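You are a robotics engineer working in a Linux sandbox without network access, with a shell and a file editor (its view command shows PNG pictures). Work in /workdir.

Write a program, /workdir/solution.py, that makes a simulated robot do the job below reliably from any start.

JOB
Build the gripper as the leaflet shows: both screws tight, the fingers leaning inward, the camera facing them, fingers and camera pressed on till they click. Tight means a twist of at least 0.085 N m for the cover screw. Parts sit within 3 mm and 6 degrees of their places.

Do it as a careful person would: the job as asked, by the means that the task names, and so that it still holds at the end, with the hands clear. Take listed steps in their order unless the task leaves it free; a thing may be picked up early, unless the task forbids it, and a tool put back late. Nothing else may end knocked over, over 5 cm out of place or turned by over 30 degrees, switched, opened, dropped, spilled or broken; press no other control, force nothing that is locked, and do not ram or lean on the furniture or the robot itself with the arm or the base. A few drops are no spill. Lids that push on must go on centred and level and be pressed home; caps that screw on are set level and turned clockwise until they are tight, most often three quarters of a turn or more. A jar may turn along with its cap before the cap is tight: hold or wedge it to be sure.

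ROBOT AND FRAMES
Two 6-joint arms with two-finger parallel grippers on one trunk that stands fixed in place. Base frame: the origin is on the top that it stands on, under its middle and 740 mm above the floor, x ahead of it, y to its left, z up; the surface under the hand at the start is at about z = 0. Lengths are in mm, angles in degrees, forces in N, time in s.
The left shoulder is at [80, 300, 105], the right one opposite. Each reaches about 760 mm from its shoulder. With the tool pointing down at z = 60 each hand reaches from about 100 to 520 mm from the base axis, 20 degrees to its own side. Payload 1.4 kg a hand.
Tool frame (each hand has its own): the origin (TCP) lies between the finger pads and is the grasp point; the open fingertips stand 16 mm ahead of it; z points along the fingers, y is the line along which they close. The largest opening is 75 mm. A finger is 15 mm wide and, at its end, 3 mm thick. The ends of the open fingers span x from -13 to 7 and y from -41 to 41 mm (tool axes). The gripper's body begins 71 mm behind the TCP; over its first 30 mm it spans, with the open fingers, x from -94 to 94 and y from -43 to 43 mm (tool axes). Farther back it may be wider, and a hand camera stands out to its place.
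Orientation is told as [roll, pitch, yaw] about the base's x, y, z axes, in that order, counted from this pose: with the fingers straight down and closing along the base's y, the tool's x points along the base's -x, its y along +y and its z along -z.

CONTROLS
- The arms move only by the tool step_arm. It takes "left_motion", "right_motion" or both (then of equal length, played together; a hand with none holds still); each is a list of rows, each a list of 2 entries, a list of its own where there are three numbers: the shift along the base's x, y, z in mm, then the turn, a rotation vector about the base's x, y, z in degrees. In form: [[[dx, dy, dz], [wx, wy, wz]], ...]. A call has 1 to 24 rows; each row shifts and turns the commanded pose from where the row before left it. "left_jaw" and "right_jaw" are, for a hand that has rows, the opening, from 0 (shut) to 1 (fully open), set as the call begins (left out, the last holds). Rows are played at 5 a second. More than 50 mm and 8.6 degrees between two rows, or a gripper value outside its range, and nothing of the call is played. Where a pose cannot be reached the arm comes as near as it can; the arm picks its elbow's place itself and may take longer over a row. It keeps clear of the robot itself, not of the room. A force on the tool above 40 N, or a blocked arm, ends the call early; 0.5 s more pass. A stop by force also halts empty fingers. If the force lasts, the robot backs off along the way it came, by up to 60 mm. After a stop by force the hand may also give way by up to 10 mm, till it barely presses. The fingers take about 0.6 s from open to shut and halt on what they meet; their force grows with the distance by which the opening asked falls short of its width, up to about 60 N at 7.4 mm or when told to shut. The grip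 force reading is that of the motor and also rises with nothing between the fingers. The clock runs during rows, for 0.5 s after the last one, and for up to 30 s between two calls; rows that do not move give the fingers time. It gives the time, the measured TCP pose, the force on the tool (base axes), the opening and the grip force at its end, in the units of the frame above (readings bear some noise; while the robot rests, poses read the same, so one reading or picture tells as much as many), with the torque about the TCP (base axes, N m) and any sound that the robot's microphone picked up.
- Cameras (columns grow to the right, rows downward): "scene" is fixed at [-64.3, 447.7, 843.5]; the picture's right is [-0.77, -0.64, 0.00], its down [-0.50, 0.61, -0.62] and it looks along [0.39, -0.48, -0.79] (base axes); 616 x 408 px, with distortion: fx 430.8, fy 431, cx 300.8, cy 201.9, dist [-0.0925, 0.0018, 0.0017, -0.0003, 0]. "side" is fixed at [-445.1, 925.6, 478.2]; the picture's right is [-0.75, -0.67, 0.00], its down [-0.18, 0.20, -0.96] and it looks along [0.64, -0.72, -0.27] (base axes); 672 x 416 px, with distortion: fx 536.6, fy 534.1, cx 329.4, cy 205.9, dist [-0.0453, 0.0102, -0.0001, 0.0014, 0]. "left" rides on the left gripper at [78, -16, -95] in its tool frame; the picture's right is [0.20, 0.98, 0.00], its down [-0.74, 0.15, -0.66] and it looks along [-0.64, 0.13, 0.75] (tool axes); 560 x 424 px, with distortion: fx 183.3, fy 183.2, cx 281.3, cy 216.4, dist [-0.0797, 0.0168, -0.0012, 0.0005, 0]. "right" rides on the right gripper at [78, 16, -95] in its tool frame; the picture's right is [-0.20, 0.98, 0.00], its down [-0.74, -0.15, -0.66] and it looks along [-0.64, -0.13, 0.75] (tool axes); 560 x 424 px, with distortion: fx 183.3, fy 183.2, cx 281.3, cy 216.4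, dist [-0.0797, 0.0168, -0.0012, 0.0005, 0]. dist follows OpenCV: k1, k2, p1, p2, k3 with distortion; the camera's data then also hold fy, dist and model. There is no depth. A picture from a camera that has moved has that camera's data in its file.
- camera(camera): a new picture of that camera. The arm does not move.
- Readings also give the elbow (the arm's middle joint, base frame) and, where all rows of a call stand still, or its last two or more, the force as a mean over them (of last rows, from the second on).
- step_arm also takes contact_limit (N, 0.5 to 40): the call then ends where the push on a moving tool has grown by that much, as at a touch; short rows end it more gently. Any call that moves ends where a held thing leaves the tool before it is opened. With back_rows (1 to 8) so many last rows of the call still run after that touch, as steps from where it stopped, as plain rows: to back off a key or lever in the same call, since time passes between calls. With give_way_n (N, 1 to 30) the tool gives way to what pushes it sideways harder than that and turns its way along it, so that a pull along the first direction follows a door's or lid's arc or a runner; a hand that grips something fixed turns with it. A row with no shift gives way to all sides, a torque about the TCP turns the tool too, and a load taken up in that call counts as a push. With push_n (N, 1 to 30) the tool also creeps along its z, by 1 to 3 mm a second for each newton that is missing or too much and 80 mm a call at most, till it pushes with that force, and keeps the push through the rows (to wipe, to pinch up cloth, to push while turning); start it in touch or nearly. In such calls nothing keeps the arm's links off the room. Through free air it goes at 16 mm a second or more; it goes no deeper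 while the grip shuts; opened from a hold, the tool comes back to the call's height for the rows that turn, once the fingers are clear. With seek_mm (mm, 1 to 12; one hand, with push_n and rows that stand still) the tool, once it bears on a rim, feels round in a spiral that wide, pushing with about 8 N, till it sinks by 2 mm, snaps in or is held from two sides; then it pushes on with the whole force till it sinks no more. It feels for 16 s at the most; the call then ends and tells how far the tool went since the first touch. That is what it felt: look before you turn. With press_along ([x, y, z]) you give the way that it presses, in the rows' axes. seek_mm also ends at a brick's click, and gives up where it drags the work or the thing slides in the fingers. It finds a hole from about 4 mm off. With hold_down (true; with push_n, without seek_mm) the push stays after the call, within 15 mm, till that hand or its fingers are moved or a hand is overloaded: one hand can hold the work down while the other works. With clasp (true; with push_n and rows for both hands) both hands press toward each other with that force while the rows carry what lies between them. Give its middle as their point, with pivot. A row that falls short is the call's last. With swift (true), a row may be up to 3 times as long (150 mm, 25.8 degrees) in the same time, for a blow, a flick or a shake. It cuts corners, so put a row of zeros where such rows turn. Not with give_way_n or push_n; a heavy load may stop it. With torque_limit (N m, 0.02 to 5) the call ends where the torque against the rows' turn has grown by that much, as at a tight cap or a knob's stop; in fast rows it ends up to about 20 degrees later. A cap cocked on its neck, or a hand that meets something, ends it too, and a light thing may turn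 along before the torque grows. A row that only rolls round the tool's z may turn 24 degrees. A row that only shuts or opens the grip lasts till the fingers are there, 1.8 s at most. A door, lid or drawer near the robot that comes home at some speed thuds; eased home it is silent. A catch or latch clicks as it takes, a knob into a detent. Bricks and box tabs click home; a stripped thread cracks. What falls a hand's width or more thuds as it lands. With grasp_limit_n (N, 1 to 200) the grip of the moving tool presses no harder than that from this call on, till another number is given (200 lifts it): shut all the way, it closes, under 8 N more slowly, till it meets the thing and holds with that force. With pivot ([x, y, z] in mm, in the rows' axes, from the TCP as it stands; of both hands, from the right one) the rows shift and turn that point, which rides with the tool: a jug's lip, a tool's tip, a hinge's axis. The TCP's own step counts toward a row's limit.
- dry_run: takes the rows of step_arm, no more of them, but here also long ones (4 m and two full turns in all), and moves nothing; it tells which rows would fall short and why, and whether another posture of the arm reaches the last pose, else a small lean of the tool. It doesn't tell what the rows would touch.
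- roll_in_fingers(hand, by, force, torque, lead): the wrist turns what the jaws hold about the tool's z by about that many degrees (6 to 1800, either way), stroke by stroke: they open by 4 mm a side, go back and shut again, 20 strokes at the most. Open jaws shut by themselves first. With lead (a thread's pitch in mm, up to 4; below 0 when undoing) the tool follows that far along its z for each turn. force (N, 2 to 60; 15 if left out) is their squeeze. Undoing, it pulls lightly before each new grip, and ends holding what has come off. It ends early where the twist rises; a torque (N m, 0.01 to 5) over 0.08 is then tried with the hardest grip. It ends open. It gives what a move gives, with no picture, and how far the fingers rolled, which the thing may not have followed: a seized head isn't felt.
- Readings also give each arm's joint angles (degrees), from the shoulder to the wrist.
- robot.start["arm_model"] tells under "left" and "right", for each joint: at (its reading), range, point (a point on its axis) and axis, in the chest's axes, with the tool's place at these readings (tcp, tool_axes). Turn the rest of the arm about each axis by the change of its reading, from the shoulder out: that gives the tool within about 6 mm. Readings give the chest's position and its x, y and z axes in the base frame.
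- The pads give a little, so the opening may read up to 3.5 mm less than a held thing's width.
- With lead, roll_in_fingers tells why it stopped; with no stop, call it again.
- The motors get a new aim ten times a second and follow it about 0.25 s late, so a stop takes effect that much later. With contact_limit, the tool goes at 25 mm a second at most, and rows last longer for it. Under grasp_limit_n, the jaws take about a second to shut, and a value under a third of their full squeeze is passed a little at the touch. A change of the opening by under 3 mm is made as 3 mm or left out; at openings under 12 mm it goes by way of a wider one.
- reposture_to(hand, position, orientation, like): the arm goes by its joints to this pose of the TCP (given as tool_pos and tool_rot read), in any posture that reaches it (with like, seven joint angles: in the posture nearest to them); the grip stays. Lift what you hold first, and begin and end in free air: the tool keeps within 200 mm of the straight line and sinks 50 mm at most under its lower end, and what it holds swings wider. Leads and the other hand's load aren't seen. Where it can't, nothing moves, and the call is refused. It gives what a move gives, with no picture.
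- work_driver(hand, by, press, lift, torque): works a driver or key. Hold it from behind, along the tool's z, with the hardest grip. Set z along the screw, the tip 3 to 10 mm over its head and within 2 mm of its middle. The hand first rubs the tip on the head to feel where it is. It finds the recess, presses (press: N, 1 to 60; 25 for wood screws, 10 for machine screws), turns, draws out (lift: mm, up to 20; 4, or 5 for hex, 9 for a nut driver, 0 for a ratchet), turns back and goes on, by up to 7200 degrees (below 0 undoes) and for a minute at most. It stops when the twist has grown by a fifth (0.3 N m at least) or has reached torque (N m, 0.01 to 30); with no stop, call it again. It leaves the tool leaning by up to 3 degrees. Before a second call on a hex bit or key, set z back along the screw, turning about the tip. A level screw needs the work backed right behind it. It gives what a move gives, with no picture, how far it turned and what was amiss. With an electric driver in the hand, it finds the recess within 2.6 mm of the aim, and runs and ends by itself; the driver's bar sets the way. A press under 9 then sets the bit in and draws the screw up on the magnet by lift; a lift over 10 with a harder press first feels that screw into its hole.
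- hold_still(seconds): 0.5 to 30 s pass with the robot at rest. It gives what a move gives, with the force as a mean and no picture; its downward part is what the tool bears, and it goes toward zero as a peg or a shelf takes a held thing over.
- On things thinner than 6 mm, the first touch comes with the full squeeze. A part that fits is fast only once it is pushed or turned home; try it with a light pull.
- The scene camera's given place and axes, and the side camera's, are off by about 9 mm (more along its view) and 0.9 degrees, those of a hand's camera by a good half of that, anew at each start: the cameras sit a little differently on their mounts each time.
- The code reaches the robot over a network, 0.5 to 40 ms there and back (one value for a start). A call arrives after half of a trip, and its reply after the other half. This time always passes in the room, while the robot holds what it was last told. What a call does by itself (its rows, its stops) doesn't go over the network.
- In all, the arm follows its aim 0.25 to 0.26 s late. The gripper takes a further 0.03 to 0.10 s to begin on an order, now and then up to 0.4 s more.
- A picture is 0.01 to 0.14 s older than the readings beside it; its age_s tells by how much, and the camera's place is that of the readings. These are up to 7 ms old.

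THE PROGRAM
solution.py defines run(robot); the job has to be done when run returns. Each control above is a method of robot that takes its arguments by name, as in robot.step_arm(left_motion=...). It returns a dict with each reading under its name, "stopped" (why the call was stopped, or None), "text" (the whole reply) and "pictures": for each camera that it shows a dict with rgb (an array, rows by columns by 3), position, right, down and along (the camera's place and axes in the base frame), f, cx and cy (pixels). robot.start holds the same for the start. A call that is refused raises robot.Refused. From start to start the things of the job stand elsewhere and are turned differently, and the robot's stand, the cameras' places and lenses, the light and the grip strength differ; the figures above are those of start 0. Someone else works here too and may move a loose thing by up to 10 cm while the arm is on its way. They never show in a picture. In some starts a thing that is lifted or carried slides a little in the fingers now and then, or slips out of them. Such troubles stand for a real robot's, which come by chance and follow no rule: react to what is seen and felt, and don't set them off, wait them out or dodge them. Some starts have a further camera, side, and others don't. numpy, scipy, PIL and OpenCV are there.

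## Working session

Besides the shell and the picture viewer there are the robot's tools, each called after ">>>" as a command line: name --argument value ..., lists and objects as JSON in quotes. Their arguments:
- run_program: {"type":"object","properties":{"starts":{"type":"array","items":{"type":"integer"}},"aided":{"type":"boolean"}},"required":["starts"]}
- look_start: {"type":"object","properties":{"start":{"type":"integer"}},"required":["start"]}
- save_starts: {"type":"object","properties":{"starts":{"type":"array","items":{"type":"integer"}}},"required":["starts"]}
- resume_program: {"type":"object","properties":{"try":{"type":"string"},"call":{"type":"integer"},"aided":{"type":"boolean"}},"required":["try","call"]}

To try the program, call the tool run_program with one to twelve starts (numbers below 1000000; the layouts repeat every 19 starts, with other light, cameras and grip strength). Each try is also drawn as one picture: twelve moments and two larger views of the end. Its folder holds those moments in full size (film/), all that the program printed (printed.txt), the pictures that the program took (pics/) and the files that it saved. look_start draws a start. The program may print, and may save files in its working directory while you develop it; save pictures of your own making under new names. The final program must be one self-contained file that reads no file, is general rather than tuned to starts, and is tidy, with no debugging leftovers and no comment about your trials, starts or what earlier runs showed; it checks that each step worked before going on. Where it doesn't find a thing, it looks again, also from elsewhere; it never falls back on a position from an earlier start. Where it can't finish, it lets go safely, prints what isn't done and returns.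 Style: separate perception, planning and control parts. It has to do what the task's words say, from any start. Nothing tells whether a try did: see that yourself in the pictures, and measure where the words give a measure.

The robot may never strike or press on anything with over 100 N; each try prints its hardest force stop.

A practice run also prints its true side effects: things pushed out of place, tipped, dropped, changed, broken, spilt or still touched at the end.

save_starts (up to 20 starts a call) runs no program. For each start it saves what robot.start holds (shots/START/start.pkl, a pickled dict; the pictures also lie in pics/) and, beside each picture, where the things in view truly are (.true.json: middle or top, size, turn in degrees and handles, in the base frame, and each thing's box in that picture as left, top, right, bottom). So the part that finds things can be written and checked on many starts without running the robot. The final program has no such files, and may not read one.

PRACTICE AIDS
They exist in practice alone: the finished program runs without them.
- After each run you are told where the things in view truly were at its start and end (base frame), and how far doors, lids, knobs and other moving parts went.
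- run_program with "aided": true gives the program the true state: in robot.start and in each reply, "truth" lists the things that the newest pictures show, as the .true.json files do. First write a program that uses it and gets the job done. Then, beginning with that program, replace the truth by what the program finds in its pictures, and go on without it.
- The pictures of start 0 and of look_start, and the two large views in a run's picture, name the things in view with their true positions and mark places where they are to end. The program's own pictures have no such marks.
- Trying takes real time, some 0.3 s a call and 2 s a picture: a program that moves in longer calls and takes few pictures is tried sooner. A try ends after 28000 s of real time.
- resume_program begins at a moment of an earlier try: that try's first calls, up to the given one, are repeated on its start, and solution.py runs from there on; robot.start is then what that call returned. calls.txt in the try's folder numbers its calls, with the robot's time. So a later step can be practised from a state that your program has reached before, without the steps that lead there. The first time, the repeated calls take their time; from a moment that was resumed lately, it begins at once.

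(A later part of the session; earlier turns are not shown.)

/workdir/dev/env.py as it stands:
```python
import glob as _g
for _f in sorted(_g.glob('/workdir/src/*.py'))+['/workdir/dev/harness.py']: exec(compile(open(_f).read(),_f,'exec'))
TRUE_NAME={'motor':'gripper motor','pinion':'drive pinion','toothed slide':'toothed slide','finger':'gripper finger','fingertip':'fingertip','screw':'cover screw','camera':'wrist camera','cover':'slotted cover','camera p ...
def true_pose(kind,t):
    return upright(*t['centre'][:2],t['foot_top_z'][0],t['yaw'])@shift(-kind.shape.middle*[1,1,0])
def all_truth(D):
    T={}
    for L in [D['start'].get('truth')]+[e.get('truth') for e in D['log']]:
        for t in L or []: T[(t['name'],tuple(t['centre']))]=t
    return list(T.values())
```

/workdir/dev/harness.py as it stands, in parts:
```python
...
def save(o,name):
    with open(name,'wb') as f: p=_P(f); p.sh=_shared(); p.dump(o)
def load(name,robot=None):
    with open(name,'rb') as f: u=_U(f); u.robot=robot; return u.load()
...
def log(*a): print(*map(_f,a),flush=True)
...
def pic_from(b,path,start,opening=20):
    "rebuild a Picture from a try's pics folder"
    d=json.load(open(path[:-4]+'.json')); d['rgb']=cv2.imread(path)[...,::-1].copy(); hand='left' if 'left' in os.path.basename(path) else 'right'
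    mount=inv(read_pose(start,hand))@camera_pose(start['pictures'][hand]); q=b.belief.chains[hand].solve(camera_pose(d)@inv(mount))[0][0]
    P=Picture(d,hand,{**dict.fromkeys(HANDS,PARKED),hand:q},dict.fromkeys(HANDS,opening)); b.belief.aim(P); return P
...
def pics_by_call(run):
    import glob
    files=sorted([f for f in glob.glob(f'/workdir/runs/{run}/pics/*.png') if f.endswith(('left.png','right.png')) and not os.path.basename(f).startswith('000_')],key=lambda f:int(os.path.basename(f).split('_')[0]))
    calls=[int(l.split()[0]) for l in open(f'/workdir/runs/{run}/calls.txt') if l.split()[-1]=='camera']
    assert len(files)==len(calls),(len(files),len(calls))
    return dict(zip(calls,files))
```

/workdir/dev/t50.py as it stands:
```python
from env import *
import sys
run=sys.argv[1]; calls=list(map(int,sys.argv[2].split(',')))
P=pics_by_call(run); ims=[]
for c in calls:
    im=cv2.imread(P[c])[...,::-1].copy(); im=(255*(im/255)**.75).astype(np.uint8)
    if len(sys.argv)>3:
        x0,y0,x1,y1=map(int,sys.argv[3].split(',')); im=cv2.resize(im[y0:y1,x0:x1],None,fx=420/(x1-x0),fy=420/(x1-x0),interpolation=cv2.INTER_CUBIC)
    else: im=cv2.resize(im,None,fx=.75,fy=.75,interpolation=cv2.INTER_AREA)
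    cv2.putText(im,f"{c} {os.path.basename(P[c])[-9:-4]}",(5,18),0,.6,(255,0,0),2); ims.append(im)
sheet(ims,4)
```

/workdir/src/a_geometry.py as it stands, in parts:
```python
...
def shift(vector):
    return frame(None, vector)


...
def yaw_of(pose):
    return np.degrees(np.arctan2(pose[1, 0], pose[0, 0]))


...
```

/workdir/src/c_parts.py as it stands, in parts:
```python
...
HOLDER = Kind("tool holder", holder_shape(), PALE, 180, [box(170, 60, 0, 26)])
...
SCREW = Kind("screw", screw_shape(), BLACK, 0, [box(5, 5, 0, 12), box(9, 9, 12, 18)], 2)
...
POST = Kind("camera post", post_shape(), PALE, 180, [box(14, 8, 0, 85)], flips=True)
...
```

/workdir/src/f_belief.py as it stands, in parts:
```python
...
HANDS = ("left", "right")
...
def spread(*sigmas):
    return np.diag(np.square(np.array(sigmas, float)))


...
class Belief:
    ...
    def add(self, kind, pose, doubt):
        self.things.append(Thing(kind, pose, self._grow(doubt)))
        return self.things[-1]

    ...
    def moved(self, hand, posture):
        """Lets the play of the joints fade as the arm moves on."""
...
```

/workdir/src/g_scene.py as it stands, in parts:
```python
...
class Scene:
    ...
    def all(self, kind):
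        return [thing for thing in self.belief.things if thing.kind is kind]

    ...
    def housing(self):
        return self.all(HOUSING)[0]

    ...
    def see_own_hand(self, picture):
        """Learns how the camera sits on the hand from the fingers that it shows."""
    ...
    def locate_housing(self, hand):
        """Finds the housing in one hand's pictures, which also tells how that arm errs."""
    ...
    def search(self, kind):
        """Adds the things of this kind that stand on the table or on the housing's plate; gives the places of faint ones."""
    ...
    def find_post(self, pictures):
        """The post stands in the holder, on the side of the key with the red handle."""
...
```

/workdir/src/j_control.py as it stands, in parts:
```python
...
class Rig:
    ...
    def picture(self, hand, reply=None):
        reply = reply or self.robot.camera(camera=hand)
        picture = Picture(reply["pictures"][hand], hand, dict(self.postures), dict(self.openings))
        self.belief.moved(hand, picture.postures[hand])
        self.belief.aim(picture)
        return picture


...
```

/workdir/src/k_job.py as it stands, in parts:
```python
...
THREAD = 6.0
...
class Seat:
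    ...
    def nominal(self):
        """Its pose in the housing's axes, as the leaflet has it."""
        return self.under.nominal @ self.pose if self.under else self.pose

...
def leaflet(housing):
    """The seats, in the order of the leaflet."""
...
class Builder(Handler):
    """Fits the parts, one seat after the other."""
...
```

View /tmp/c.png

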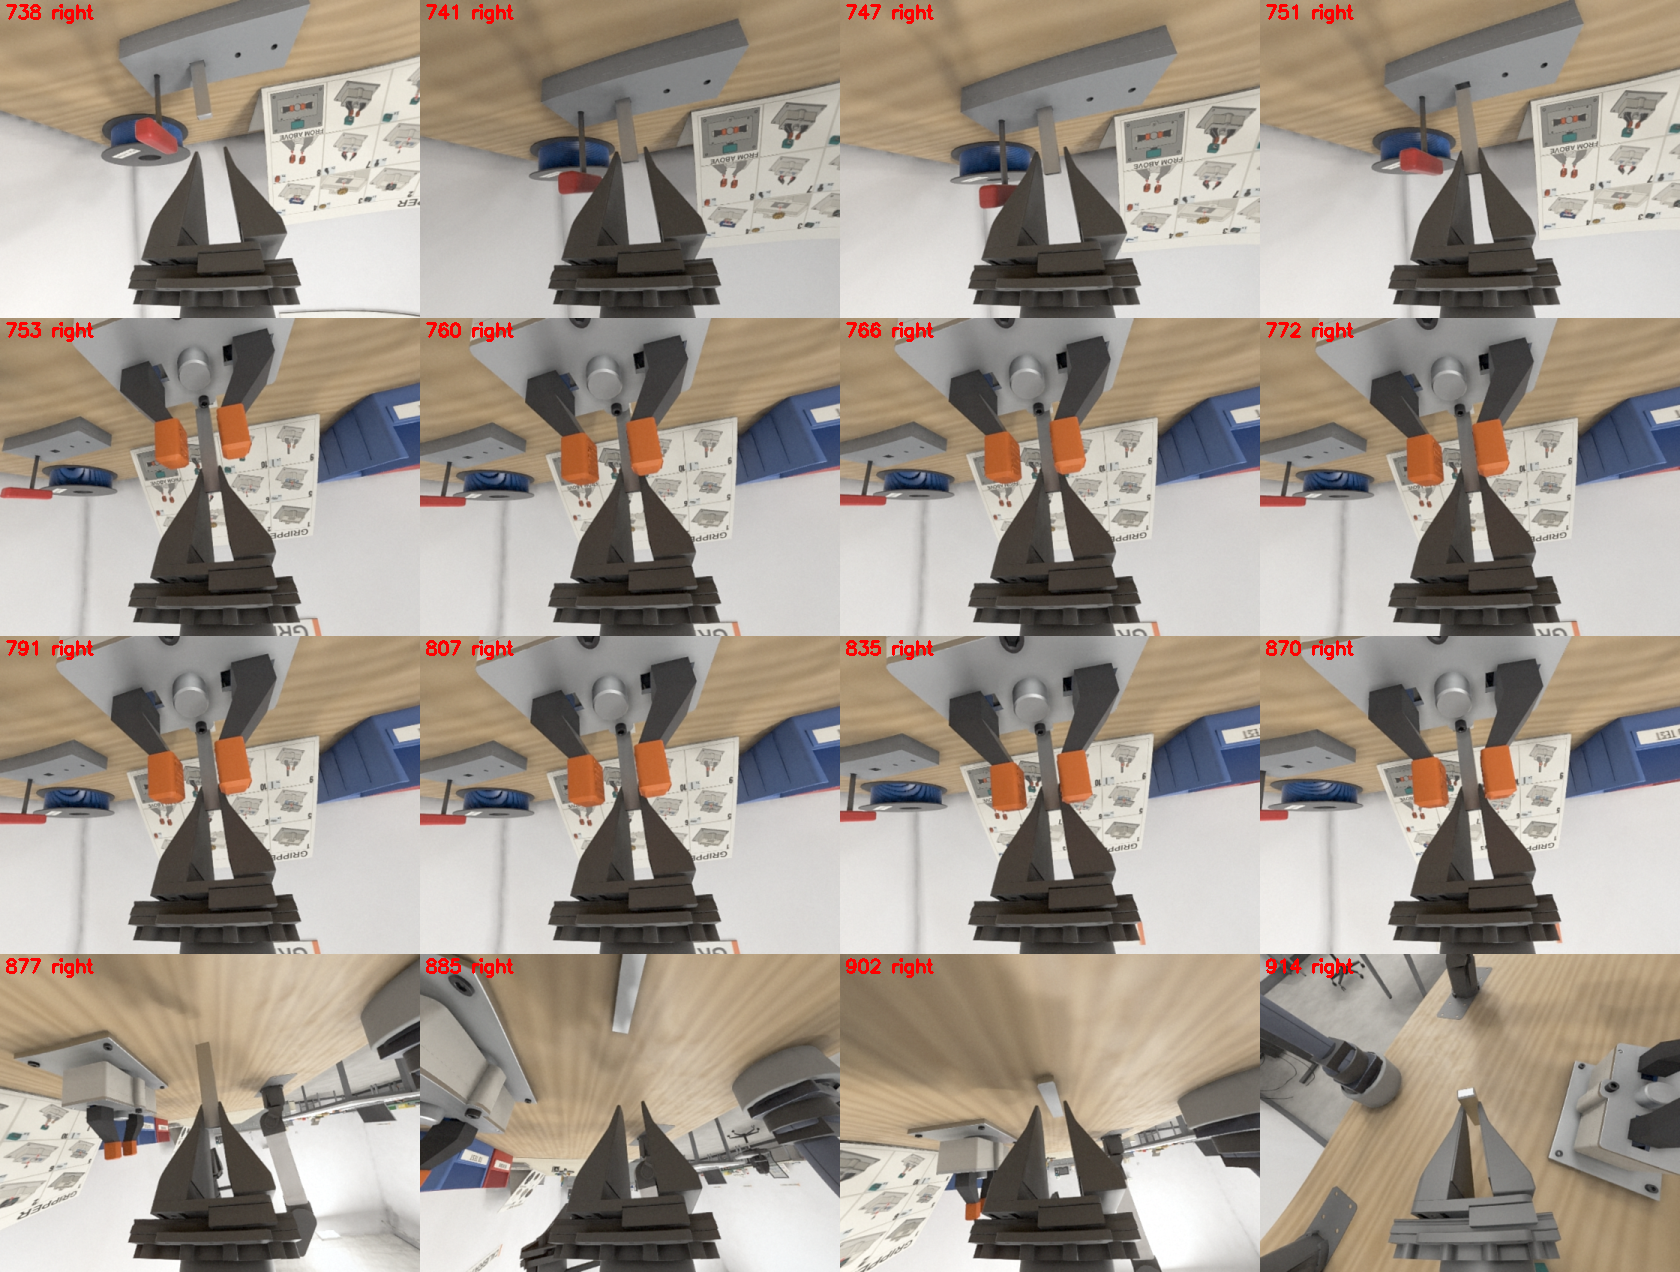

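```bash
cd /workdir/dev; python - <<'EOF'
import cv2
a=cv2.imread('/workdir/runs/045_start202/film/07_1268s.png'); print(a.shape)
cv2.imwrite('/tmp/a.png',cv2.resize(a[20:300,120:480],None,fx=3.5,fy=3.5,interpolation=cv2.INTER_CUBIC))
EOF
python t50.py 045_start202 630,637,641,643 200,60,380,300; cp /tmp/a.png /tmp/b.png; python - <<'EOF'
import cv2
a=cv2.imread('/workdir/runs/045_start202/film/07_1268s.png'); print(a.shape)
cv2.imwrite('/tmp/a.png',cv2.resize(a[20:300,120:480],None,fx=3.5,fy=3.5,interpolation=cv2.INTER_CUBIC))
EOF
sed -n 165,230p ../src/j_control.py; cat ../src/f_belief.py
```

```text
(400, 640, 3)
(400, 640, 3)
    def settle(self, goal, within=1.0, point=(0, 0, 10)):
        """Moves toward a pose again and again, until a point of the tool lies close to where it should."""
        for _ in range(6):
            self.toward(goal)
            miss = self.miss(goal, point)
            if norm(miss[:2]) < within and abs(miss[2]) < max(within, 0.8) and norm(miss[3:]) < 0.6 + 0.3 * within:
                return True
        return False

    def strain(self, force, point, torque=(0, 0, 0)):
        """How far the joints' aims must lead them for the tool to exert a force at a point."""
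        rates = self.true.rates(self.posture, point)
        return (np.degrees(rates[:, :3]) @ force / 1000 + rates[:, 3:] @ torque) / self.STIFFNESS

    def slide(self, poses, rest=1, **options):
        """Leads the tool through poses, one a row, without minding whether it can follow."""
        postures, room = self.true.solve(poses, self.posture)
        if room.min() < 0:
            raise Trouble(f"the {self.hand} arm cannot reach that far")
        lead = self.aim_for(postures[-1], self.posture) - postures[-1]
        return self.play(list(postures + lead), rest, **options)

    def rise(self, height):
        """Goes straight up, gently at first, and no farther than the joints allow."""
        start = self.pose
        poses = np.array([shift([0, 0, height * share]) @ start for share in (0.07, 0.17, 0.33, 0.53, 0.75, 0.92, 1)])
        poses = poses[self.true.solve(poses, self.posture)[1] > 0.5]
        if len(poses):
            self.slide(poses)

    def creep(self, way, distance):
        """Moves a short distance that way against a light resistance, bit by bit."""
        start = self.pose
        for lead in np.arange(0, 4, 0.3):
            self.slide([shift((distance + lead) * way) @ start])
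            log("creep", lead, (self.pose - start)[:3, 3], self.force)
            if (self.pose - start)[:3, 3] @ way > distance - 0.15:
                break
        self.relax()

    def twist_through(self, tools):
        """Turns what the jaws hold through these poses; tells up to which one, and the torque (N m) against it there."""
        stopped = self.slide(tools[1:len(tools) - 4 * self.stiff], 0, torque_limit=0.2)
        reached = int(np.argmax((tools[:, :3, :3] * self.pose[:3, :3]).sum((1, 2))))
        self.stiff = stopped or self.rig.reading[self.hand + "_moment"][2] > 0.12
        if not self.stiff or reached + 4 >= len(tools):
            return reached, 0.0
        twists = []
        for reached in range(reached + 1, reached + 5):
            self.slide(tools[reached:reached + 1], 0)
            twists.append(self.rig.reading[self.hand + "_moment"][2])
        log("twists", reached, twists)
        return reached, np.mean(twists[1:])

    def push(self, pose, force, point, rest=2, pace=6):
        """Holds the tool at a pose and presses downward at a point of it."""
        aim = self.solve(pose) + self.sag + self.strain(-force * EZ, apply(pose, point))
        self.play(self.eased(self.aim, aim, pace), rest)

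    def relax(self):
        """Ends all pushing where the tool stands."""
        self.play(self.eased(self.aim, self.posture + self.sag, 10), 1)

    def jaws(self, opening, rows=2, **options):
        self.play([], rows, opening, **options)
        return self.opening


# ----------------------------------------------------------------------------
# Perception: where the hands, their cameras and the things truly are
# ----------------------------------------------------------------------------

HANDS = ("left", "right")


def read_pose(reading, hand):
    axes = Rotation.from_euler("xyz", reading[hand + "_tool_rot"], degrees=True).as_matrix()
    return frame(axes @ TOOL_DOWN, reading[hand + "_tool_pos"])


def camera_pose(data):
    return frame(orthonormal(np.array([data["right"], data["down"], data["along"]]).T), data["position"])


def spread(*sigmas):
    return np.diag(np.square(np.array(sigmas, float)))


def level_spread(kind, pose, *sigmas):
    """The covariance of a thing's pose, given for its middle along and about the level and the upright axes."""
    into = adjoint(frame(pose[:3, :3].T, kind.shape.middle))
    return into @ spread(*sigmas) @ into.T


@dataclass(eq=False)
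class Thing:
    """Its pose is in the base frame, or in the tool frame while a hand holds it.

    It is clear if no other pose looks much the same.
    """
    kind: Kind
    pose: np.ndarray
    rows: slice
    hand: str = None
    fitted: bool = False
    clear: bool = True

    @property
    def points(self):
        """A few points spread over it."""
        points = self.kind.shape.point
        return apply(self.pose, points[::len(points) // 24 + 1])

    @property
    def middle(self):
        return apply(self.pose, self.kind.shape.middle)

    @property
    def up(self):
        return self.pose[2, :3]

    @property
    def standing(self):
        return self.up[2] > 0.99


class Belief:
    """A Kalman filter over the arms' errors, the cameras' mounts and the things' poses.

    An arm's errors are its joints' offsets, their play, and the misplacement of its foot.
    """
    SAG = [0, 0.85, -1.7, 1.5, 0, 0] + [0] * 6 + [0, 0, -6, 0, -0.85, 0]
    OFFSET = [0.5, 0.35, 0.5, 2.5, 1.2, 2.5]
    PLAY = [0.1, 0.03, 0.03, 0.06, 0.06, 0.07]
    FADE = [0.5, 15, 15, 15, 10, 5]
    FOOT = [12, 4, 2.5, 0.3, 0.3, 0.01]

    def __init__(self, start):
        chest = shift(start["chest position"])
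        self.chains = {hand: Chain(start["arm_model"][hand], chest) for hand in HANDS}
        self.mounts = {hand: inv(read_pose(start, hand)) @ camera_pose(start["pictures"][hand]) for hand in HANDS}
        self.errors = {hand: np.array(self.SAG) for hand in HANDS}
        self.last = {hand: self.posture(start, hand) for hand in HANDS}
        self.things = []
        self.cov = np.zeros((0, 0))
        self.arm_rows = {hand: self._grow(spread(*self.OFFSET, *self.PLAY, *self.FOOT)) for hand in HANDS}
        self.mount_rows = {hand: self._grow(spread(4, 4, 6, 0.3, 0.3, 0.3)) for hand in HANDS}
        for hand in HANDS:
            self.absorb(partial(self.tool, hand, self.last[hand]), read_pose(start, hand), spread(0.4, 0.4, 0.3, 0, 0, 0))

    def _grow(self, block):
        size = len(self.cov)
        self.cov = np.pad(self.cov, (0, len(block)))
        self.cov[size:, size:] = block
        return slice(size, len(self.cov))

    def posture(self, reading, hand):
        """The joint angles that give the pose as it is read."""
        angles = np.array(reading[hand + "_joint angles"])[JOINTS]
        return self.chains[hand].solve(read_pose(reading, hand), angles)[0][0]

    def add(self, kind, pose, doubt):
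        self.things.append(Thing(kind, pose, self._grow(doubt)))
        return self.things[-1]

    def reset(self, thing, pose, doubt, hand=None):
        self.cov[thing.rows], self.cov[:, thing.rows] = 0, 0
        self.cov[thing.rows, thing.rows] = doubt
        thing.pose, thing.hand = pose, hand

    def loosen(self, thing, doubt):
        self.cov[thing.rows, thing.rows] += doubt

    def loosen_jointly(self, things, sigma):
        """Allows for one and the same shift of all the things, each along its own x."""
        rows = [thing.rows.start for thing in things]
        self.cov[np.ix_(rows, rows)] += sigma ** 2

    def relabel(self, thing, turn):
        """Gives a thing other axes, in which it looks the same."""
        into = adjoint(inv(turn))
        thing.pose = thing.pose @ turn
        self.cov[thing.rows] = into @ self.cov[thing.rows]
        self.cov[:, thing.rows] = self.cov[:, thing.rows] @ into.T

    def moved(self, hand, posture):
        """Lets the play of the joints fade as the arm moves on."""
        kept = np.exp(-norm(posture - self.last[hand]) / np.array(self.FADE))
        rows = np.arange(6, 12) + self.arm_rows[hand].start
        self.errors[hand][6:12] *= kept
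        self.cov[rows] *= kept[:, None]
        self.cov[:, rows] *= kept
        self.cov[rows, rows] += (1 - kept ** 2) * np.square(self.PLAY)
        self.last[hand] = posture

    def arm(self, hand):
        """The arm as it truly moves for given readings of its joints."""
        chain, errors = self.chains[hand], self.errors[hand]
        return chain.corrected(shift(chain.foot) @ nudge(errors[12:]) @ shift(-chain.foot), errors[:6] + errors[6:12])

    def tool(self, hand, posture):
        """The tool's true pose, and how that depends on what the filter holds."""
        arm = self.arm(hand)
        tool = arm.pose(posture)
        by_joint = (arm.rates(posture, tool[:3, 3]).reshape(6, 2, 3) @ tool[:3, :3]).reshape(6, 6).T
        slope = np.zeros((6, len(self.cov)))
        slope[:, self.arm_rows[hand]] = np.hstack([by_joint, by_joint, adjoint(inv(tool) @ shift(arm.foot))])
        return tool, slope

    def camera(self, hand, posture):
        tool, slope = self.tool(hand, posture)
        slope = adjoint(inv(self.mounts[hand])) @ slope
        slope[:, self.mount_rows[hand]] += np.eye(6)
        return tool @ self.mounts[hand], slope

    def located(self, thing, postures):
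        pose, slope = thing.pose, np.zeros((6, len(self.cov)))
        if thing.hand:
            tool, slope = self.tool(thing.hand, postures[thing.hand])
            pose, slope = tool @ thing.pose, adjoint(inv(thing.pose)) @ slope
        slope[:, thing.rows] += np.eye(6)
        return pose, slope

    def relative(self, thing, other, postures):
        """The thing's pose in the other's axes."""
        (pose, slope), (base, by_base) = self.located(thing, postures), self.located(other, postures)
        pose = inv(base) @ pose
        return pose, slope - adjoint(inv(pose)) @ by_base

    def hand_over(self, thing, hand, postures):
        """From now on the thing goes with that hand, or with the table if there is none."""
        pose, slope = self.located(thing, postures)
        if hand:
            tool, by_tool = self.tool(hand, postures[hand])
            pose = inv(tool) @ pose
            slope = slope - adjoint(inv(pose)) @ by_tool
        link = slope @ self.cov
        self.cov[thing.rows], self.cov[:, thing.rows] = link, link.T
        self.cov[thing.rows, thing.rows] = link @ slope.T
        thing.pose, thing.hand = pose, hand

    def seen(self, thing, picture):
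        """The thing's pose in the camera's axes."""
        camera, by_camera = self.camera(picture.hand, picture.postures[picture.hand])
        pose, slope = self.located(thing, picture.postures)
        pose = inv(camera) @ pose
        return pose, slope - adjoint(inv(pose)) @ by_camera

    def seen_hand(self, hand):
        slope = np.zeros((6, len(self.cov)))
        slope[:, self.mount_rows[hand]] = -adjoint(self.mounts[hand])
        return inv(self.mounts[hand]), slope

    def aim(self, picture):
        """Tells a picture where it was taken from."""
        picture.eye = inv(self.mounts[picture.hand])
        picture.view = inv(self.camera(picture.hand, picture.postures[picture.hand])[0])

    def _apply(self, step):
        for hand in HANDS:
            self.errors[hand] = self.errors[hand] + step[self.arm_rows[hand]]
            self.mounts[hand] = self.mounts[hand] @ nudge(step[self.mount_rows[hand]])
        for thing in self.things:
            thing.pose = thing.pose @ nudge(step[thing.rows])

    def absorb(self, predict, pose, information, pull=np.zeros(6)):
        """Takes in a measured pose; predict gives the expected one and its slope."""
        total = np.zeros(len(self.cov))
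        for _ in range(2):
            expected, slope = predict()
            link = self.cov @ slope.T
            gain = link @ np.linalg.inv(np.eye(6) + information @ slope @ link)
            step = gain @ (pull + information @ (as_step(inv(expected) @ pose) + slope @ total))
            self._apply(step - total)
            total = step
        self.cov -= gain @ information @ link.T
        self.cov = (self.cov + self.cov.T) / 2

    def assume(self, predict, pose, sigmas, about=(0, 0, 0)):
        """Takes in that a pose is known, to within sigmas for shifts of a point and turns about it."""
        into = adjoint(shift(np.negative(about)))
        self.absorb(predict, pose, into.T @ np.diag(1 / np.square(sigmas)) @ into)

    def in_hand(self, thing):
        slope = np.zeros((6, len(self.cov)))
        slope[:, thing.rows] = np.eye(6)
        return thing.pose, slope

    def clamp(self, thing, hold):
        """Takes in that the jaws have centred a part and squared it to their pads."""
        grip = hold.grip
        axes = grip.base @ shift([0, 0, grip.bite / 2])
        if not grip.flat:
            axes[:3, :3] = np.c_[np.cross(axes[:3, 1], EZ), axes[:3, 1], EZ]
        away = as_step(inv(thing.pose @ axes) @ inv(hold.pose) @ axes)
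        squared = np.array([0, 1, 0, 1, 0, grip.flat])
        pose = thing.pose @ axes @ nudge(away * squared) @ inv(axes)
        self.loosen(thing, adjoint(axes) @ spread(0.25, 30, 0.25, 30, 0.5, 30 if grip.flat else 1.5) @ adjoint(axes).T)
        into = adjoint(inv(axes))
        self.absorb(partial(self.in_hand, thing), pose, into.T @ np.diag(squared * 25.0) @ into)

    def surprise(self, predict, pose, information):
        """By how many standard deviations a measured pose misses the expected one."""
        expected, slope = predict()
        miss = as_step(inv(expected) @ pose)
        return np.sqrt(miss @ np.linalg.solve(np.eye(6) + information @ slope @ self.cov @ slope.T, information @ miss))
```

View /tmp/b.png

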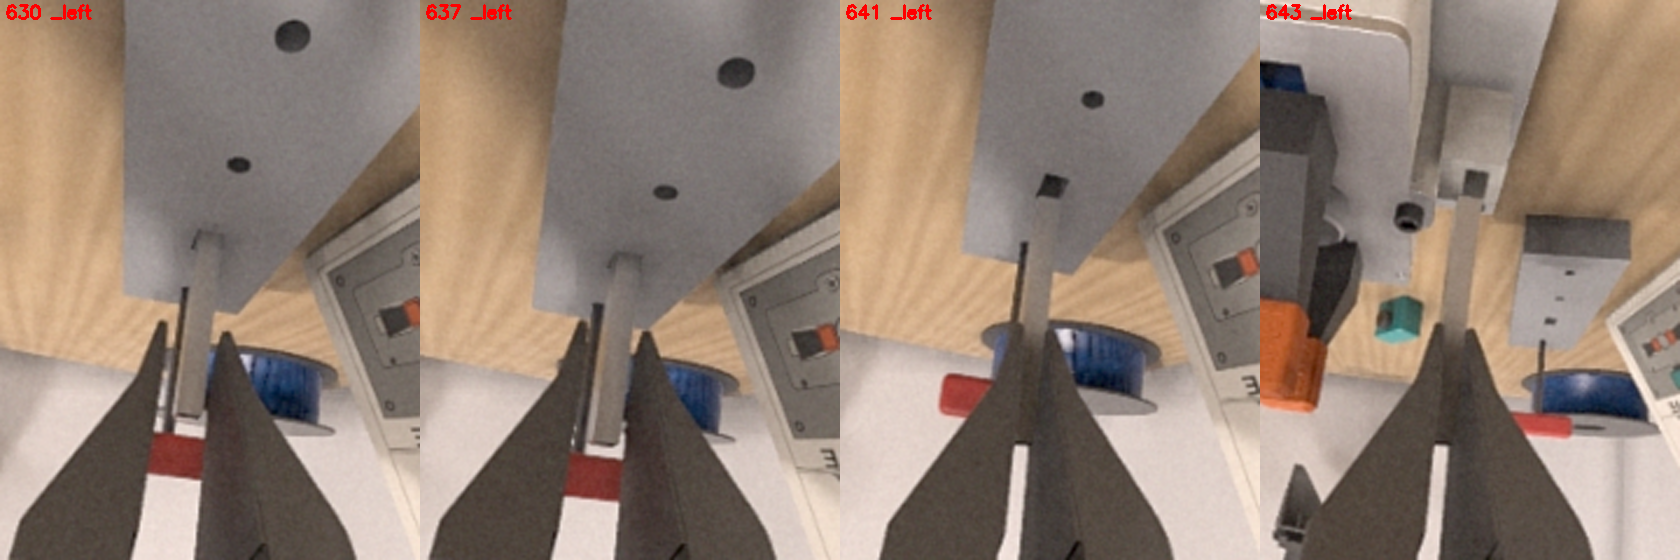

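```bash
cd /workdir/dev; cat t41.py; cat ../src/e_vision.py; grep -B3 -A3 "SLID 1.1[156] " ../runs/042_start4/log.txt ../runs/044_start2/log.txt ../runs/044_start1/log.txt | cut -c1-190
```

```text
from env import *
import pickle
n,b=load('/workdir/runs/043_start8/ck_firstfingertip.pkl'); start=pickle.load(open('/workdir/shots/8/start.pkl','rb'))
S=b.scene; B=b.belief; t=[t for t in S.all(TIP) if not t.fitted][0]
F=pics_by_call('043_start8'); print({k:os.path.basename(v) for k,v in F.items() if 716<k<775})
P=pic_from(b,F[739],start,23)
s=S.identify(TIP,np.array([270,0,0.]),[P],[EZ],[(3,3,.5,.3,.3,5)]); log(s.merit,s.pose[:3,3],yaw_of(s.pose))
B.reset(t,upright(*s.pose[:2,3],0,yaw_of(s.pose)),spread(2,2,.1,.1,.1,3)); ims=[]
for k in (739,741,747):
    P=pic_from(b,F[k],start,23); f=S.follow(t,P); log(k,f and (f.agreement,f.score),t.pose[:3,3],yaw_of(t.pose)); ims.append(overlay(b,P,[t],half=25))
B.hand_over(t,'left',P.postures)
holds=holds_of(GRIPS[TIP]); hold=min(holds,key=lambda h:norm(as_step(h.pose@t.pose))); log(hold.grip,as_step(hold.pose@t.pose))
B.clamp(t,hold); log(as_step(hold.pose@t.pose))
for k in (751,753,756):
    P=pic_from(b,F[k],start,12.4); ims.append(overlay(b,P,[t],half=25))
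    e,sl=B.seen(t,P); f0=fit_shape(P,TIP.shape,e,sl@B.cov@sl.T,S.occluders(P,t)); log('stay',f0.agreement,f0.score,f0.bare,as_step(inv(e)@f0.pose))
    f=S.follow(t,P); log(k,f and (f.agreement,f.score),as_step(hold.pose@t.pose)); ims.append(overlay(b,P,[t],half=25))
sheet(ims,3)


# ----------------------------------------------------------------------------
# Perception: pictures, and shapes laid over them
# ----------------------------------------------------------------------------

def ramp(value, zero, one):
    return np.clip((value - zero) / (one - zero), 0, 1)


def sample(image, pixels):
    flat = pixels.reshape(-1, 2).astype(np.float32)
    rows = np.pad(flat, ((0, -len(flat) % 1000 or 1000), (0, 0))).reshape(-1, 1000, 2)
    values = cv2.remap(image, rows, None, cv2.INTER_LINEAR, borderMode=cv2.BORDER_REPLICATE)
    return values.reshape((-1,) + image.shape[2:])[:len(flat)].reshape(pixels.shape[:-1] + image.shape[2:])


class Picture:
    """One picture of a hand camera, with the postures and openings that go with it."""

    def __init__(self, data, hand, postures, openings):
        self.hand, self.postures, self.openings = hand, postures, openings
        self.rgb = data["rgb"].astype(np.float32)
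        self.size = np.array(self.rgb.shape[1::-1])
        self.focal, self.centre = np.array([data["f"], data["fy"]]), np.array([data["cx"], data["cy"]])
        self.distortion = data["dist"]
        self.eye = None
        self.view = None
        self._maps = {}

    def project(self, points):
        depth = np.maximum(points[..., 2], 1e-3)
        x, y = np.clip(points[..., 0] / depth, -3, 3), np.clip(points[..., 1] / depth, -3, 3)
        k1, k2, p1, p2, k3 = self.distortion
        r2 = x * x + y * y
        gain = 1 + r2 * (k1 + r2 * (k2 + r2 * k3))
        return self.centre + self.focal * np.stack([x * gain + 2 * p1 * x * y + p2 * (r2 + 2 * x * x),
                                                    y * gain + 2 * p2 * x * y + p1 * (r2 + 2 * y * y)], -1)

    def shows(self, points, border=4):
        pixels = self.project(points)
        return (points[..., 2] > 15) & ((pixels > border) & (pixels < self.size - 1 - border)).all(-1)

    def colour(self, colour):
        """How much each pixel looks like that colour; the hand's own body tells what grey is."""
        if colour not in self._maps:
            smooth = cv2.GaussianBlur(self.rgb, (0, 0), 0.7)
            logs = np.log(smooth + 10)
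            height, width = logs.shape[:2]
            body = slice(int(0.91 * height), height - 3), slice(int(0.42 * width), int(0.58 * width))
            red, blue = (c - np.median(c[body]) for c in (logs[..., 0] - logs[..., 1], logs[..., 2] - logs[..., 1]))
            warmth, tint = 1.96 * red - 3.11 * blue, np.abs(0.85 * red + 0.53 * blue)
            wood = ramp(warmth, 0.45, 0.7) * ramp(warmth, 1.9, 1.6) * ramp(tint, 0.1, 0.06)
            level = smooth[..., 1] / np.median(smooth[..., 1][wood > 0.5] if wood.max() > 0.5 else 140)
            wood *= ramp(level, 0.25, 0.35)
            grey = (1 - wood) * ramp(warmth, 1.2, 0.9) * ramp(warmth, -1.0, -0.6) * ramp(tint, 0.22, 0.14)
            maps = {WOOD: wood, DARK: grey * ramp(level, 0.95, 0.7), PALE: grey * ramp(level, 0.35, 0.55),
                    BLUE: ramp(blue, 0.15, 0.3) * ramp(red, -0.05, -0.15),
                    TEAL: ramp(red, -0.15, -0.35) * ramp(blue + 0.2 * red, 0.15, 0.05),
                    GOLD: ramp(blue, -0.36, -0.5) * ramp(red + 0.3 * blue, 0.25, 0.15),
                    ORANGE: ramp(red, 0.3, 0.45) * ramp(blue, -0.2, -0.32) * ramp(red + 0.3 * blue, 0.15, 0.25),
                    RED: ramp(red, 0.3, 0.5) * ramp(blue, -0.32, -0.2)}
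            plain = ramp(np.hypot(red, blue), 0.4, 0.3)
            maps[BLACK] = plain * ramp(level + 0.25 * wood, 0.75, 0.5)
            maps[DARK] = np.maximum(maps[DARK], plain * ramp(level, 0.4, 0.3))
            self._maps.update({name: value.astype(np.float32) for name, value in maps.items()})
        return self._maps[colour]

    def slopes(self):
        """The squared colour gradients xx, xy and yy."""
        if "slopes" not in self._maps:
            smooth = cv2.GaussianBlur(self.rgb, (0, 0), 0.9)
            gx, gy = cv2.Sobel(smooth, -1, 1, 0) / 8, cv2.Sobel(smooth, -1, 0, 1) / 8
            self._maps["slopes"] = np.dstack([(gx * gx).sum(2), (gx * gy).sum(2), (gy * gy).sum(2)])
        return self._maps["slopes"]

    def own_hand(self):
        """The jaws and the palm, each with its pose as this camera sees it."""
        half = self.openings[self.hand] / 2
        return [(jaw, self.eye @ shift([0, side * half, 0])) for side, jaw in JAWS.items()] + [(PALM, self.eye)]

    def clear(self):
        """Where the hand does not stand in the way."""
        if "clear" not in self._maps:
            covered = np.zeros(self.rgb.shape[:2], np.uint8)
            steps = np.linspace(0, 1, 6)[:, None, None, None]
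            for shape, pose in self.own_hand():
                corners = apply(pose, shape.corners)
                rims = corners + steps * (np.roll(corners, -1, axis=1) - corners)
                for rim in self.project(rims).transpose(1, 2, 0, 3).reshape(len(corners), -1, 2):
                    cv2.fillPoly(covered, [np.clip(rim, -4000, 4000).astype(np.int32)], 1)
            self._maps["clear"] = 1 - cv2.dilate(covered, np.ones((7, 7))).astype(np.float32)
        return self._maps["clear"]

    def silhouettes(self, things, margin):
        """The pixels that things on the table take up."""
        covered = np.zeros(self.rgb.shape[:2], np.uint8)
        for thing in things:
            for low, high in thing.kind.boxes:
                corners = apply(self.view @ thing.pose, list(itertools.product(*zip(low - margin, high + margin))))
                if corners[:, 2].min() > 20:
                    cv2.fillConvexPoly(covered, cv2.convexHull(self.project(corners).astype(np.int32)), 1)
        return covered


class Outline:
    """The edges of a shape that a picture should show, the shape being posed in the camera's axes."""

    def __init__(self, picture, shape, pose, others=(), most=None):
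        self.picture, self.shape = picture, shape
        eye = inv(pose)[:3, 3]
        toward = eye - shape.point
        first, second = (toward * shape.first).sum(1) > 0, (toward * shape.second).sum(1) > 0
        k = np.flatnonzero((first != second) | (first & shape.crease))
        stride = 1 if most is None else len(k) // most + 1
        k = k[::stride]
        k = k[picture.shows(apply(pose, shape.point[k]))]
        k = k[~shape.hides(eye, shape.point[k])]
        self.possible = max(len(k), 1)
        for other, its_pose in others:
            k = k[~other.hides(inv(its_pose)[:3, 3], apply(inv(its_pose) @ pose, shape.point[k]), spare=1.2)]
        self.index, self.rim = k, (first != second)[k]
        self.point, self.paint = shape.point[k], shape.paint[k]
        self.outward = (shape.first + shape.second)[k]
        self.share = stride * shape.length[k] * np.where(shape.soft[k] & ~self.rim, 0.15, 1)
        self.place(pose)

    def place(self, pose):
        self.pose = pose
        self.pixel = self.picture.project(apply(pose, self.point))
        along = self.flow(self.shape.tangent[self.index])
        self.normal = unit(along[:, ::-1] * [-1, 1])
        self.normal *= np.where((self.flow(self.outward) * self.normal).sum(1) < 0, -1, 1)[:, None]
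        self.weight = norm(along, axis=1) * self.share

    def flow(self, motion):
        """Pixels moved for a motion of the points, given in the shape's axes."""
        return (self.picture.project(apply(self.pose, self.point + 0.05 * motion)) - self.pixel) / 0.05

    def gradient(self):
        """How a small motion of the shape moves each edge across itself."""
        by_shift = np.stack([(self.flow(axis) * self.normal).sum(1) for axis in np.eye(3)], 1)
        return np.c_[by_shift, np.radians(np.cross(self.point, by_shift))]

    def bias(self):
        """The covariance of what blur and shading may feign: a small shape's distance and tilt above all."""
        middle = np.average(self.point, 0, self.weight)
        extent = np.average(((self.pixel - np.average(self.pixel, 0, self.weight)) ** 2).sum(1), 0, self.weight) + 10
        ray = middle - inv(self.pose)[:3, 3]
        along = np.outer(ray, ray)
        bias = np.zeros((6, 6))
        bias[:3, :3] = along * (20 / extent) ** 2 + np.eye(3) * (ray @ ray) * (0.15 / self.picture.focal[0]) ** 2
        bias[3:, 3:] = (np.eye(3) - along / (ray @ ray)) * (500 / extent) ** 2 + np.eye(3) * 50 / extent
        return adjoint(shift(middle)) @ bias @ adjoint(shift(middle)).T

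    def edge_score(self, moved=0.0):
        xx, xy, yy = np.moveaxis(sample(self.picture.slopes(), self.pixel + moved), -1, 0)
        nx, ny = self.normal.T
        across = np.maximum(xx * nx * nx + 2 * xy * nx * ny + yy * ny * ny, 0)
        across, lengthwise = np.sqrt(across), np.sqrt(np.maximum(xx + yy - across, 0))
        return ((across - lengthwise) / (across + lengthwise + 8)) @ self.weight / (self.weight.sum() + 5)

    def colour_score(self, moved=0.0, gap=1.5, contrast=1.0):
        """The mean of the right colour just inside the rim, less that just outside."""
        total = np.zeros(np.shape(moved)[:-2])
        for paint in np.unique(self.paint[self.rim]):
            k = self.rim & (self.paint == paint)
            pixels, colour = (self.pixel + moved)[..., k, :], self.picture.colour(paint)
            inside, outside = (sample(colour, pixels + side * gap * self.normal[k]) for side in (-1, 1))
            total = total + (inside - contrast * outside) @ self.weight[k]
        return total / (self.weight[self.rim].sum() + 5)

    def find_edges(self, reach):
        """Distance in pixels to the likeliest edge near each point, and its sharpness."""
        steps = np.arange(-reach - 1, reach + 1.01, 0.5)
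        line = self.pixel[:, None] + steps[:, None] * self.normal[:, None]
        beside = 0.7 * (self.normal[:, ::-1] * [1, -1])[:, None]
        profile = sum(cv2.remap(self.picture.rgb, (line + k * beside).astype(np.float32), None, cv2.INTER_CUBIC,
                                borderMode=cv2.BORDER_REPLICATE) for k in (-1, 0, 1)) / 3
        slope = norm(profile[:, 2:] - profile[:, :-2], axis=2) / np.sqrt(3)
        before, middle, after = slope[:, :-2], slope[:, 1:-1], slope[:, 2:]
        steps = steps[2:-2]
        merit = ((middle >= before) & (middle > after)) * np.sqrt(middle) * np.exp(-(steps / reach) ** 2)
        best = np.arange(len(merit)), merit.argmax(1)
        a, b, c = before[best], middle[best], after[best]
        offset = steps[best[1]] + 0.25 * (a - c) / np.minimum(a - 2 * b + c, -1e-6)
        return np.clip(offset, -reach, reach), (merit[best] > 0) * b * b / (b * b + 36)


@dataclass
class Fit:
    """A shape fitted to a picture: its pose, what the edges tell about it, and how well they agree."""
    pose: np.ndarray
    information: np.ndarray
    pull: np.ndarray
    agreement: float
    score: float
    length: float
    bare: float

    @property
    def merit(self):
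        return self.agreement * self.score

    @property
    def quality(self):
        """From 0.95 on, the picture can be taken to show the shape there."""
        return self.agreement + min(self.score, 0.45)


EDGE_WEIGHT = 3.0


def best_shift(outline, reach):
    """The pose, moved across the view by up to reach pixels, that suits the picture best."""
    pose = outline.pose
    centre = apply(pose, outline.point).mean(0)
    first = unit(np.cross(EY, centre))
    ways = np.array([first, np.cross(unit(centre), first)]) @ pose[:3, :3]
    flows = np.array([outline.flow(way) for way in ways])
    scale = norm(flows, axis=2).mean(1)
    steps = np.linspace(-reach, reach, 2 * int(min(reach, 14)) + 1)
    grid = np.stack(np.meshgrid(steps, steps), -1).reshape(-1, 2)
    moved = np.tensordot(grid / scale, flows, 1)
    score = outline.edge_score(moved) + 0.5 * outline.colour_score(moved) - 0.04 * (grid ** 2).sum(1) / reach ** 2
    return pose @ shift(grid[score.argmax()] / scale @ ways)


def fit_shape(picture, shape, expected, doubt, others=(), start=None):
    """Lays a shape on the edges of a picture; doubt is the covariance of its expected pose."""
    pose = expected if start is None else start
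    outline = Outline(picture, shape, pose, others, most=250)
    if outline.weight.sum() < 15:
        return None
    slope = outline.gradient()
    reach = 3 * np.sqrt(np.percentile(((slope @ doubt) * slope).sum(1), 75))
    if reach > 2:
        pose = best_shift(outline, min(reach, 28))
    stiffness = np.linalg.inv(doubt + 1e-6 * np.eye(6))
    reaches = [5, 4, 3] * int(reach > 6) + [3, 2.5] * int(reach > 2) + [2, 2, 1.5, 1.5]
    for turn, reach in enumerate(reaches):
        if turn % 3 == 0:
            outline = Outline(picture, shape, pose, others)
            if outline.weight.sum() < 15:
                return None
        outline.place(pose)
        offset, sharpness = outline.find_edges(reach)
        slope, step, away = outline.gradient(), np.zeros(6), as_step(inv(expected) @ pose)
        for _ in range(4):
            miss = offset - slope @ step
            weight = EDGE_WEIGHT * outline.weight * sharpness / (1 + (miss / (0.3 * reach)) ** 2) ** 2
            information = (slope * weight[:, None]).T @ slope
            step = np.linalg.solve(information + stiffness, slope.T @ (weight * offset) - stiffness @ away)
        pose = pose @ nudge(step)
    miss = offset - slope @ step
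    outline.place(pose)
    length = outline.weight.sum()
    agreement = (outline.weight * ramp(sharpness, 0.05, 0.3) * ramp(np.abs(miss), 0.8, 0.4)).sum() / length
    score = outline.edge_score() + 0.5 * outline.colour_score()
    trust = np.linalg.inv(np.eye(6) * (1 + weight.sum() / 600) + information @ outline.bias())
    return Fit(pose, trust @ information, trust @ slope.T @ (weight * miss), agreement, score, length,
               len(outline.index) / outline.possible)
../runs/042_start4/log.txt-examined True T[-0.5 -1.1 -0.9 y0 t0/0]
../runs/042_start4/log.txt-motor 0.71 left G(0,w24.2,lip0) 0.97 [-0.00 -0.01 1.00] 0 False
../runs/042_start4/log.txt-over (0.83,0.79) False T[-0.6 -0.5 -0.9 y-1 t0/0]
../runs/042_start4/log.txt:SLID 1.15 1.34 [-1.87 0.23 2.57 -1.77 -2.00 -0.54]
../runs/042_start4/log.txt-lifted [0.92 0.73 -0.72 1.37 -2.01 0.60] (0.89) 23.10 T[-0.8 -1.5 -0.4 y-1 t0/2]
../runs/042_start4/log.txt-arrived (0.90,0.84) [1.13 -3.22 38.82] 23.10 T[-0.1 -0.4 -0.2 y-0 t2/1]
../runs/042_start4/log.txt-tried (0.90,0.78) [0.00 0.00] [0.33 0.91 22.87] [0.89 -1.05 -0.09]
--
../runs/044_start2/log.txt-== stock: call 48, t=89.0 real 132 cpu 24 wait {'step_arm': 62.2, 'camera': 25.4}
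../runs/044_start2/log.txt-motor 0.71 right G(0,w24.2,lip0) 0.97 [-0.00 -0.00 1.00] 1 False
../runs/044_start2/log.txt-over (0.92,0.78) False T[-1.3 0.1 -0.0 y0 t0/0]
../runs/044_start2/log.txt:SLID 1.15 1.33 [-1.73 -0.29 2.43 1.10 -1.46 0.58]
../runs/044_start2/log.txt-lifted [0.90 -0.47 0.07 -0.82 -1.55 -0.64] (0.88) 23.10 T[-1.0 -0.9 -0.1 y1 t1/1]
../runs/044_start2/log.txt-arrived (0.92,0.78) [-0.75 -1.23 37.95] 23.10 T[-1.5 -0.8 -0.3 y0 t2/1]
../runs/044_start2/log.txt-tried (0.91,0.73) [0.00 0.00] [-0.84 1.23 20.14] [-0.64 0.38 -0.16]
--
../runs/044_start1/log.txt-== stock: call 48, t=87.8 real 137 cpu 25 wait {'step_arm': 62.4, 'camera': 27.7}
../runs/044_start1/log.txt-motor 0.71 left G(0,w24.2,lip0) 0.97 [-0.00 -0.00 1.00] 0 False
../runs/044_start1/log.txt-over (0.88,0.74) False T[-1.0 -0.5 0.0 y0 t0/0]
../runs/044_start1/log.txt:SLID 1.16 1.36 [-1.60 0.22 1.84 -0.49 -1.48 -0.26]
../runs/044_start1/log.txt-lifted [1.02 0.33 -0.60 0.52 -1.56 0.58] (0.91) 23.00 T[-0.7 -0.8 -0.4 y-0 t0/2]
../runs/044_start1/log.txt-arrived (0.93,0.83) [4.38 -3.89 38.00] 23.00 T[0.7 0.1 -0.3 y-0 t2/1]
../runs/044_start1/log.txt-tried (0.92,0.81) [0.00 0.00] [0.98 0.18 22.00] [0.90 -1.41 -0.39]
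--
../runs/044_start1/log.txt-== secondfingertip: call 673, t=1111.1 real 1480 cpu 55 wait {'step_arm': 1284.6, 'camera': 117.8}
../runs/044_start1/log.txt-camera post 0.78 right G(90,w14,lip0) 0.78 [-0.00 0.00 1.00] 0 False
../runs/044_start1/log.txt-over (None,0.93) False T[-1.0 1.1 0.3 y4 t0/0]
../runs/044_start1/log.txt:SLID 1.16 1.34 [2.57 1.07 -4.60 2.46 -2.17 2.83]
../runs/044_start1/log.txt-lifted [0.35 -0.00 0.25 2.13 -0.52 -3.39] (0.88) 13.20 T[0.6 -0.7 -2.0 y5 t0/2]
../runs/044_start1/log.txt-arrived (None,0.80) [-0.13 -1.67 29.91] 13.00 T[0.0 0.3 -0.6 y5 t3/1]
../runs/044_start1/log.txt-tried (None,0.81) [0.00 0.00] [0.05 0.39 19.94] [0.31 1.28 3.01]
```

>>> save_starts --starts '[202,205]'

```text
shots/202: start.pkl, pics/000_scene.true.json, pics/000_right.true.json, pics/000_left.true.json, pics/000_side.true.json
shots/205: start.pkl, pics/000_scene.true.json, pics/000_right.true.json, pics/000_left.true.json, pics/000_side.true.json
```

```bash
cd /workdir/dev; cat > rp.py <<'EOF'
from env import *
import pickle
class Fake:
    Refused=Exception
    def __init__(s,start): s.start=start
def surveyed(run,n):
    start=pickle.load(open(f'/workdir/shots/{n}/start.pkl','rb')); b=Builder(Fake(start)); F=pics_by_call(run); S=b.scene
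    for hand in HANDS:
        S.pictures.append(b.rig.picture(hand,start)); S.see_own_hand(S.pictures[-1])
    ks=sorted(F); k=0
    for hand in HANDS:
        while hand in F[ks[k]] and k<24 and ks[k]<=48:
            S.pictures.append(pic_from(b,F[ks[k]],start,75 if 0 else 10)); b.belief.moved(hand,S.pictures[-1].postures[hand]); k+=1
        S.see_own_hand(S.pictures[-1]); print(hand,k,S.locate_housing(hand))
    S.search(HOLDER); S.find_post(S.pictures)
    return b,start,F
def assemble(b,upto):
    b.seats=leaflet(b.scene.housing)
    for s in b.seats[:upto]:
        pose=b.scene.housing.pose@s.nominal@shift([0,0,-THREAD*(s.kind is SCREW)])
        s.thing=b.belief.add(s.kind,pose,spread(1,1,1,1,1,1)); s.thing.fitted=True
EOF
cat > t52.py <<'EOF'
from rp import *
b,start,F=surveyed('045_start202',202); assemble(b,11); save((b.scene,b.seats),'/tmp/s202.pkl')
S=b.scene; B=b.belief; log(S.housing.pose[:3,3],yaw_of(S.housing.pose)); t=S.all(POST)[0]; log(t.middle,yaw_of(t.pose),t.up)
print([k for k in F if 590<k<660])
EOF
python t52.py; grep -n "def survey" -A18 ../src/k_job.py | head -5; head -12 ../runs/045_start202/calls.txt | tr '\n' ';'; grep camera ../runs/045_start202/calls.txt | head -26 | tr '\n' ';'
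```

```text
housing left ((0.96,0.82),(0.90,0.74),(0.92,0.73))
left 10 True
housing right ((0.90,0.70),(0.88,0.63))
right 20 True
[378.94 120.94 0.00] -89.92
[514.09 -48.42 46.78] -80.68 [-0.00 -0.00 1.00]
[593, 601, 613, 616, 618, 620, 623, 626, 630, 637, 641, 643, 650, 658]
82:    def survey(self):
83-        """Looks over the whole table with each hand in turn."""
84-        if self.scene.pictures: return  # dev
85-        for hand, arm in self.arms.items():
86-            self.scene.pictures.append(self.rig.picture(hand, self.rig.robot.start))
1 1.7 s step_arm;2 3.4 s step_arm;3 5.0 s step_arm;4 6.7 s step_arm;5 8.6 s step_arm;6 8.6 s camera;7 12.3 s step_arm;8 12.3 s camera;9 17.7 s step_arm;10 18.6 s step_arm;11 18.6 s camera;12 21.7 s step_arm;6 8.6 s camera;8 12.3 s camera;11 18.6 s camera;13 21.7 s camera;15 25.2 s camera;17 30.5 s camera;19 34.5 s camera;21 37.2 s camera;23 42.5 s camera;25 44.8 s camera;28 50.1 s camera;30 53.9 s camera;33 60.1 s camera;35 63.2 s camera;37 66.8 s camera;39 72.1 s camera;41 76.0 s camera;43 78.7 s camera;45 84.0 s camera;47 86.4 s camera;50 113.3 s camera;52 114.9 s camera;55 116.4 s camera;59 122.2 s camera;61 125.3 s camera;66 128.3 s camera;
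```

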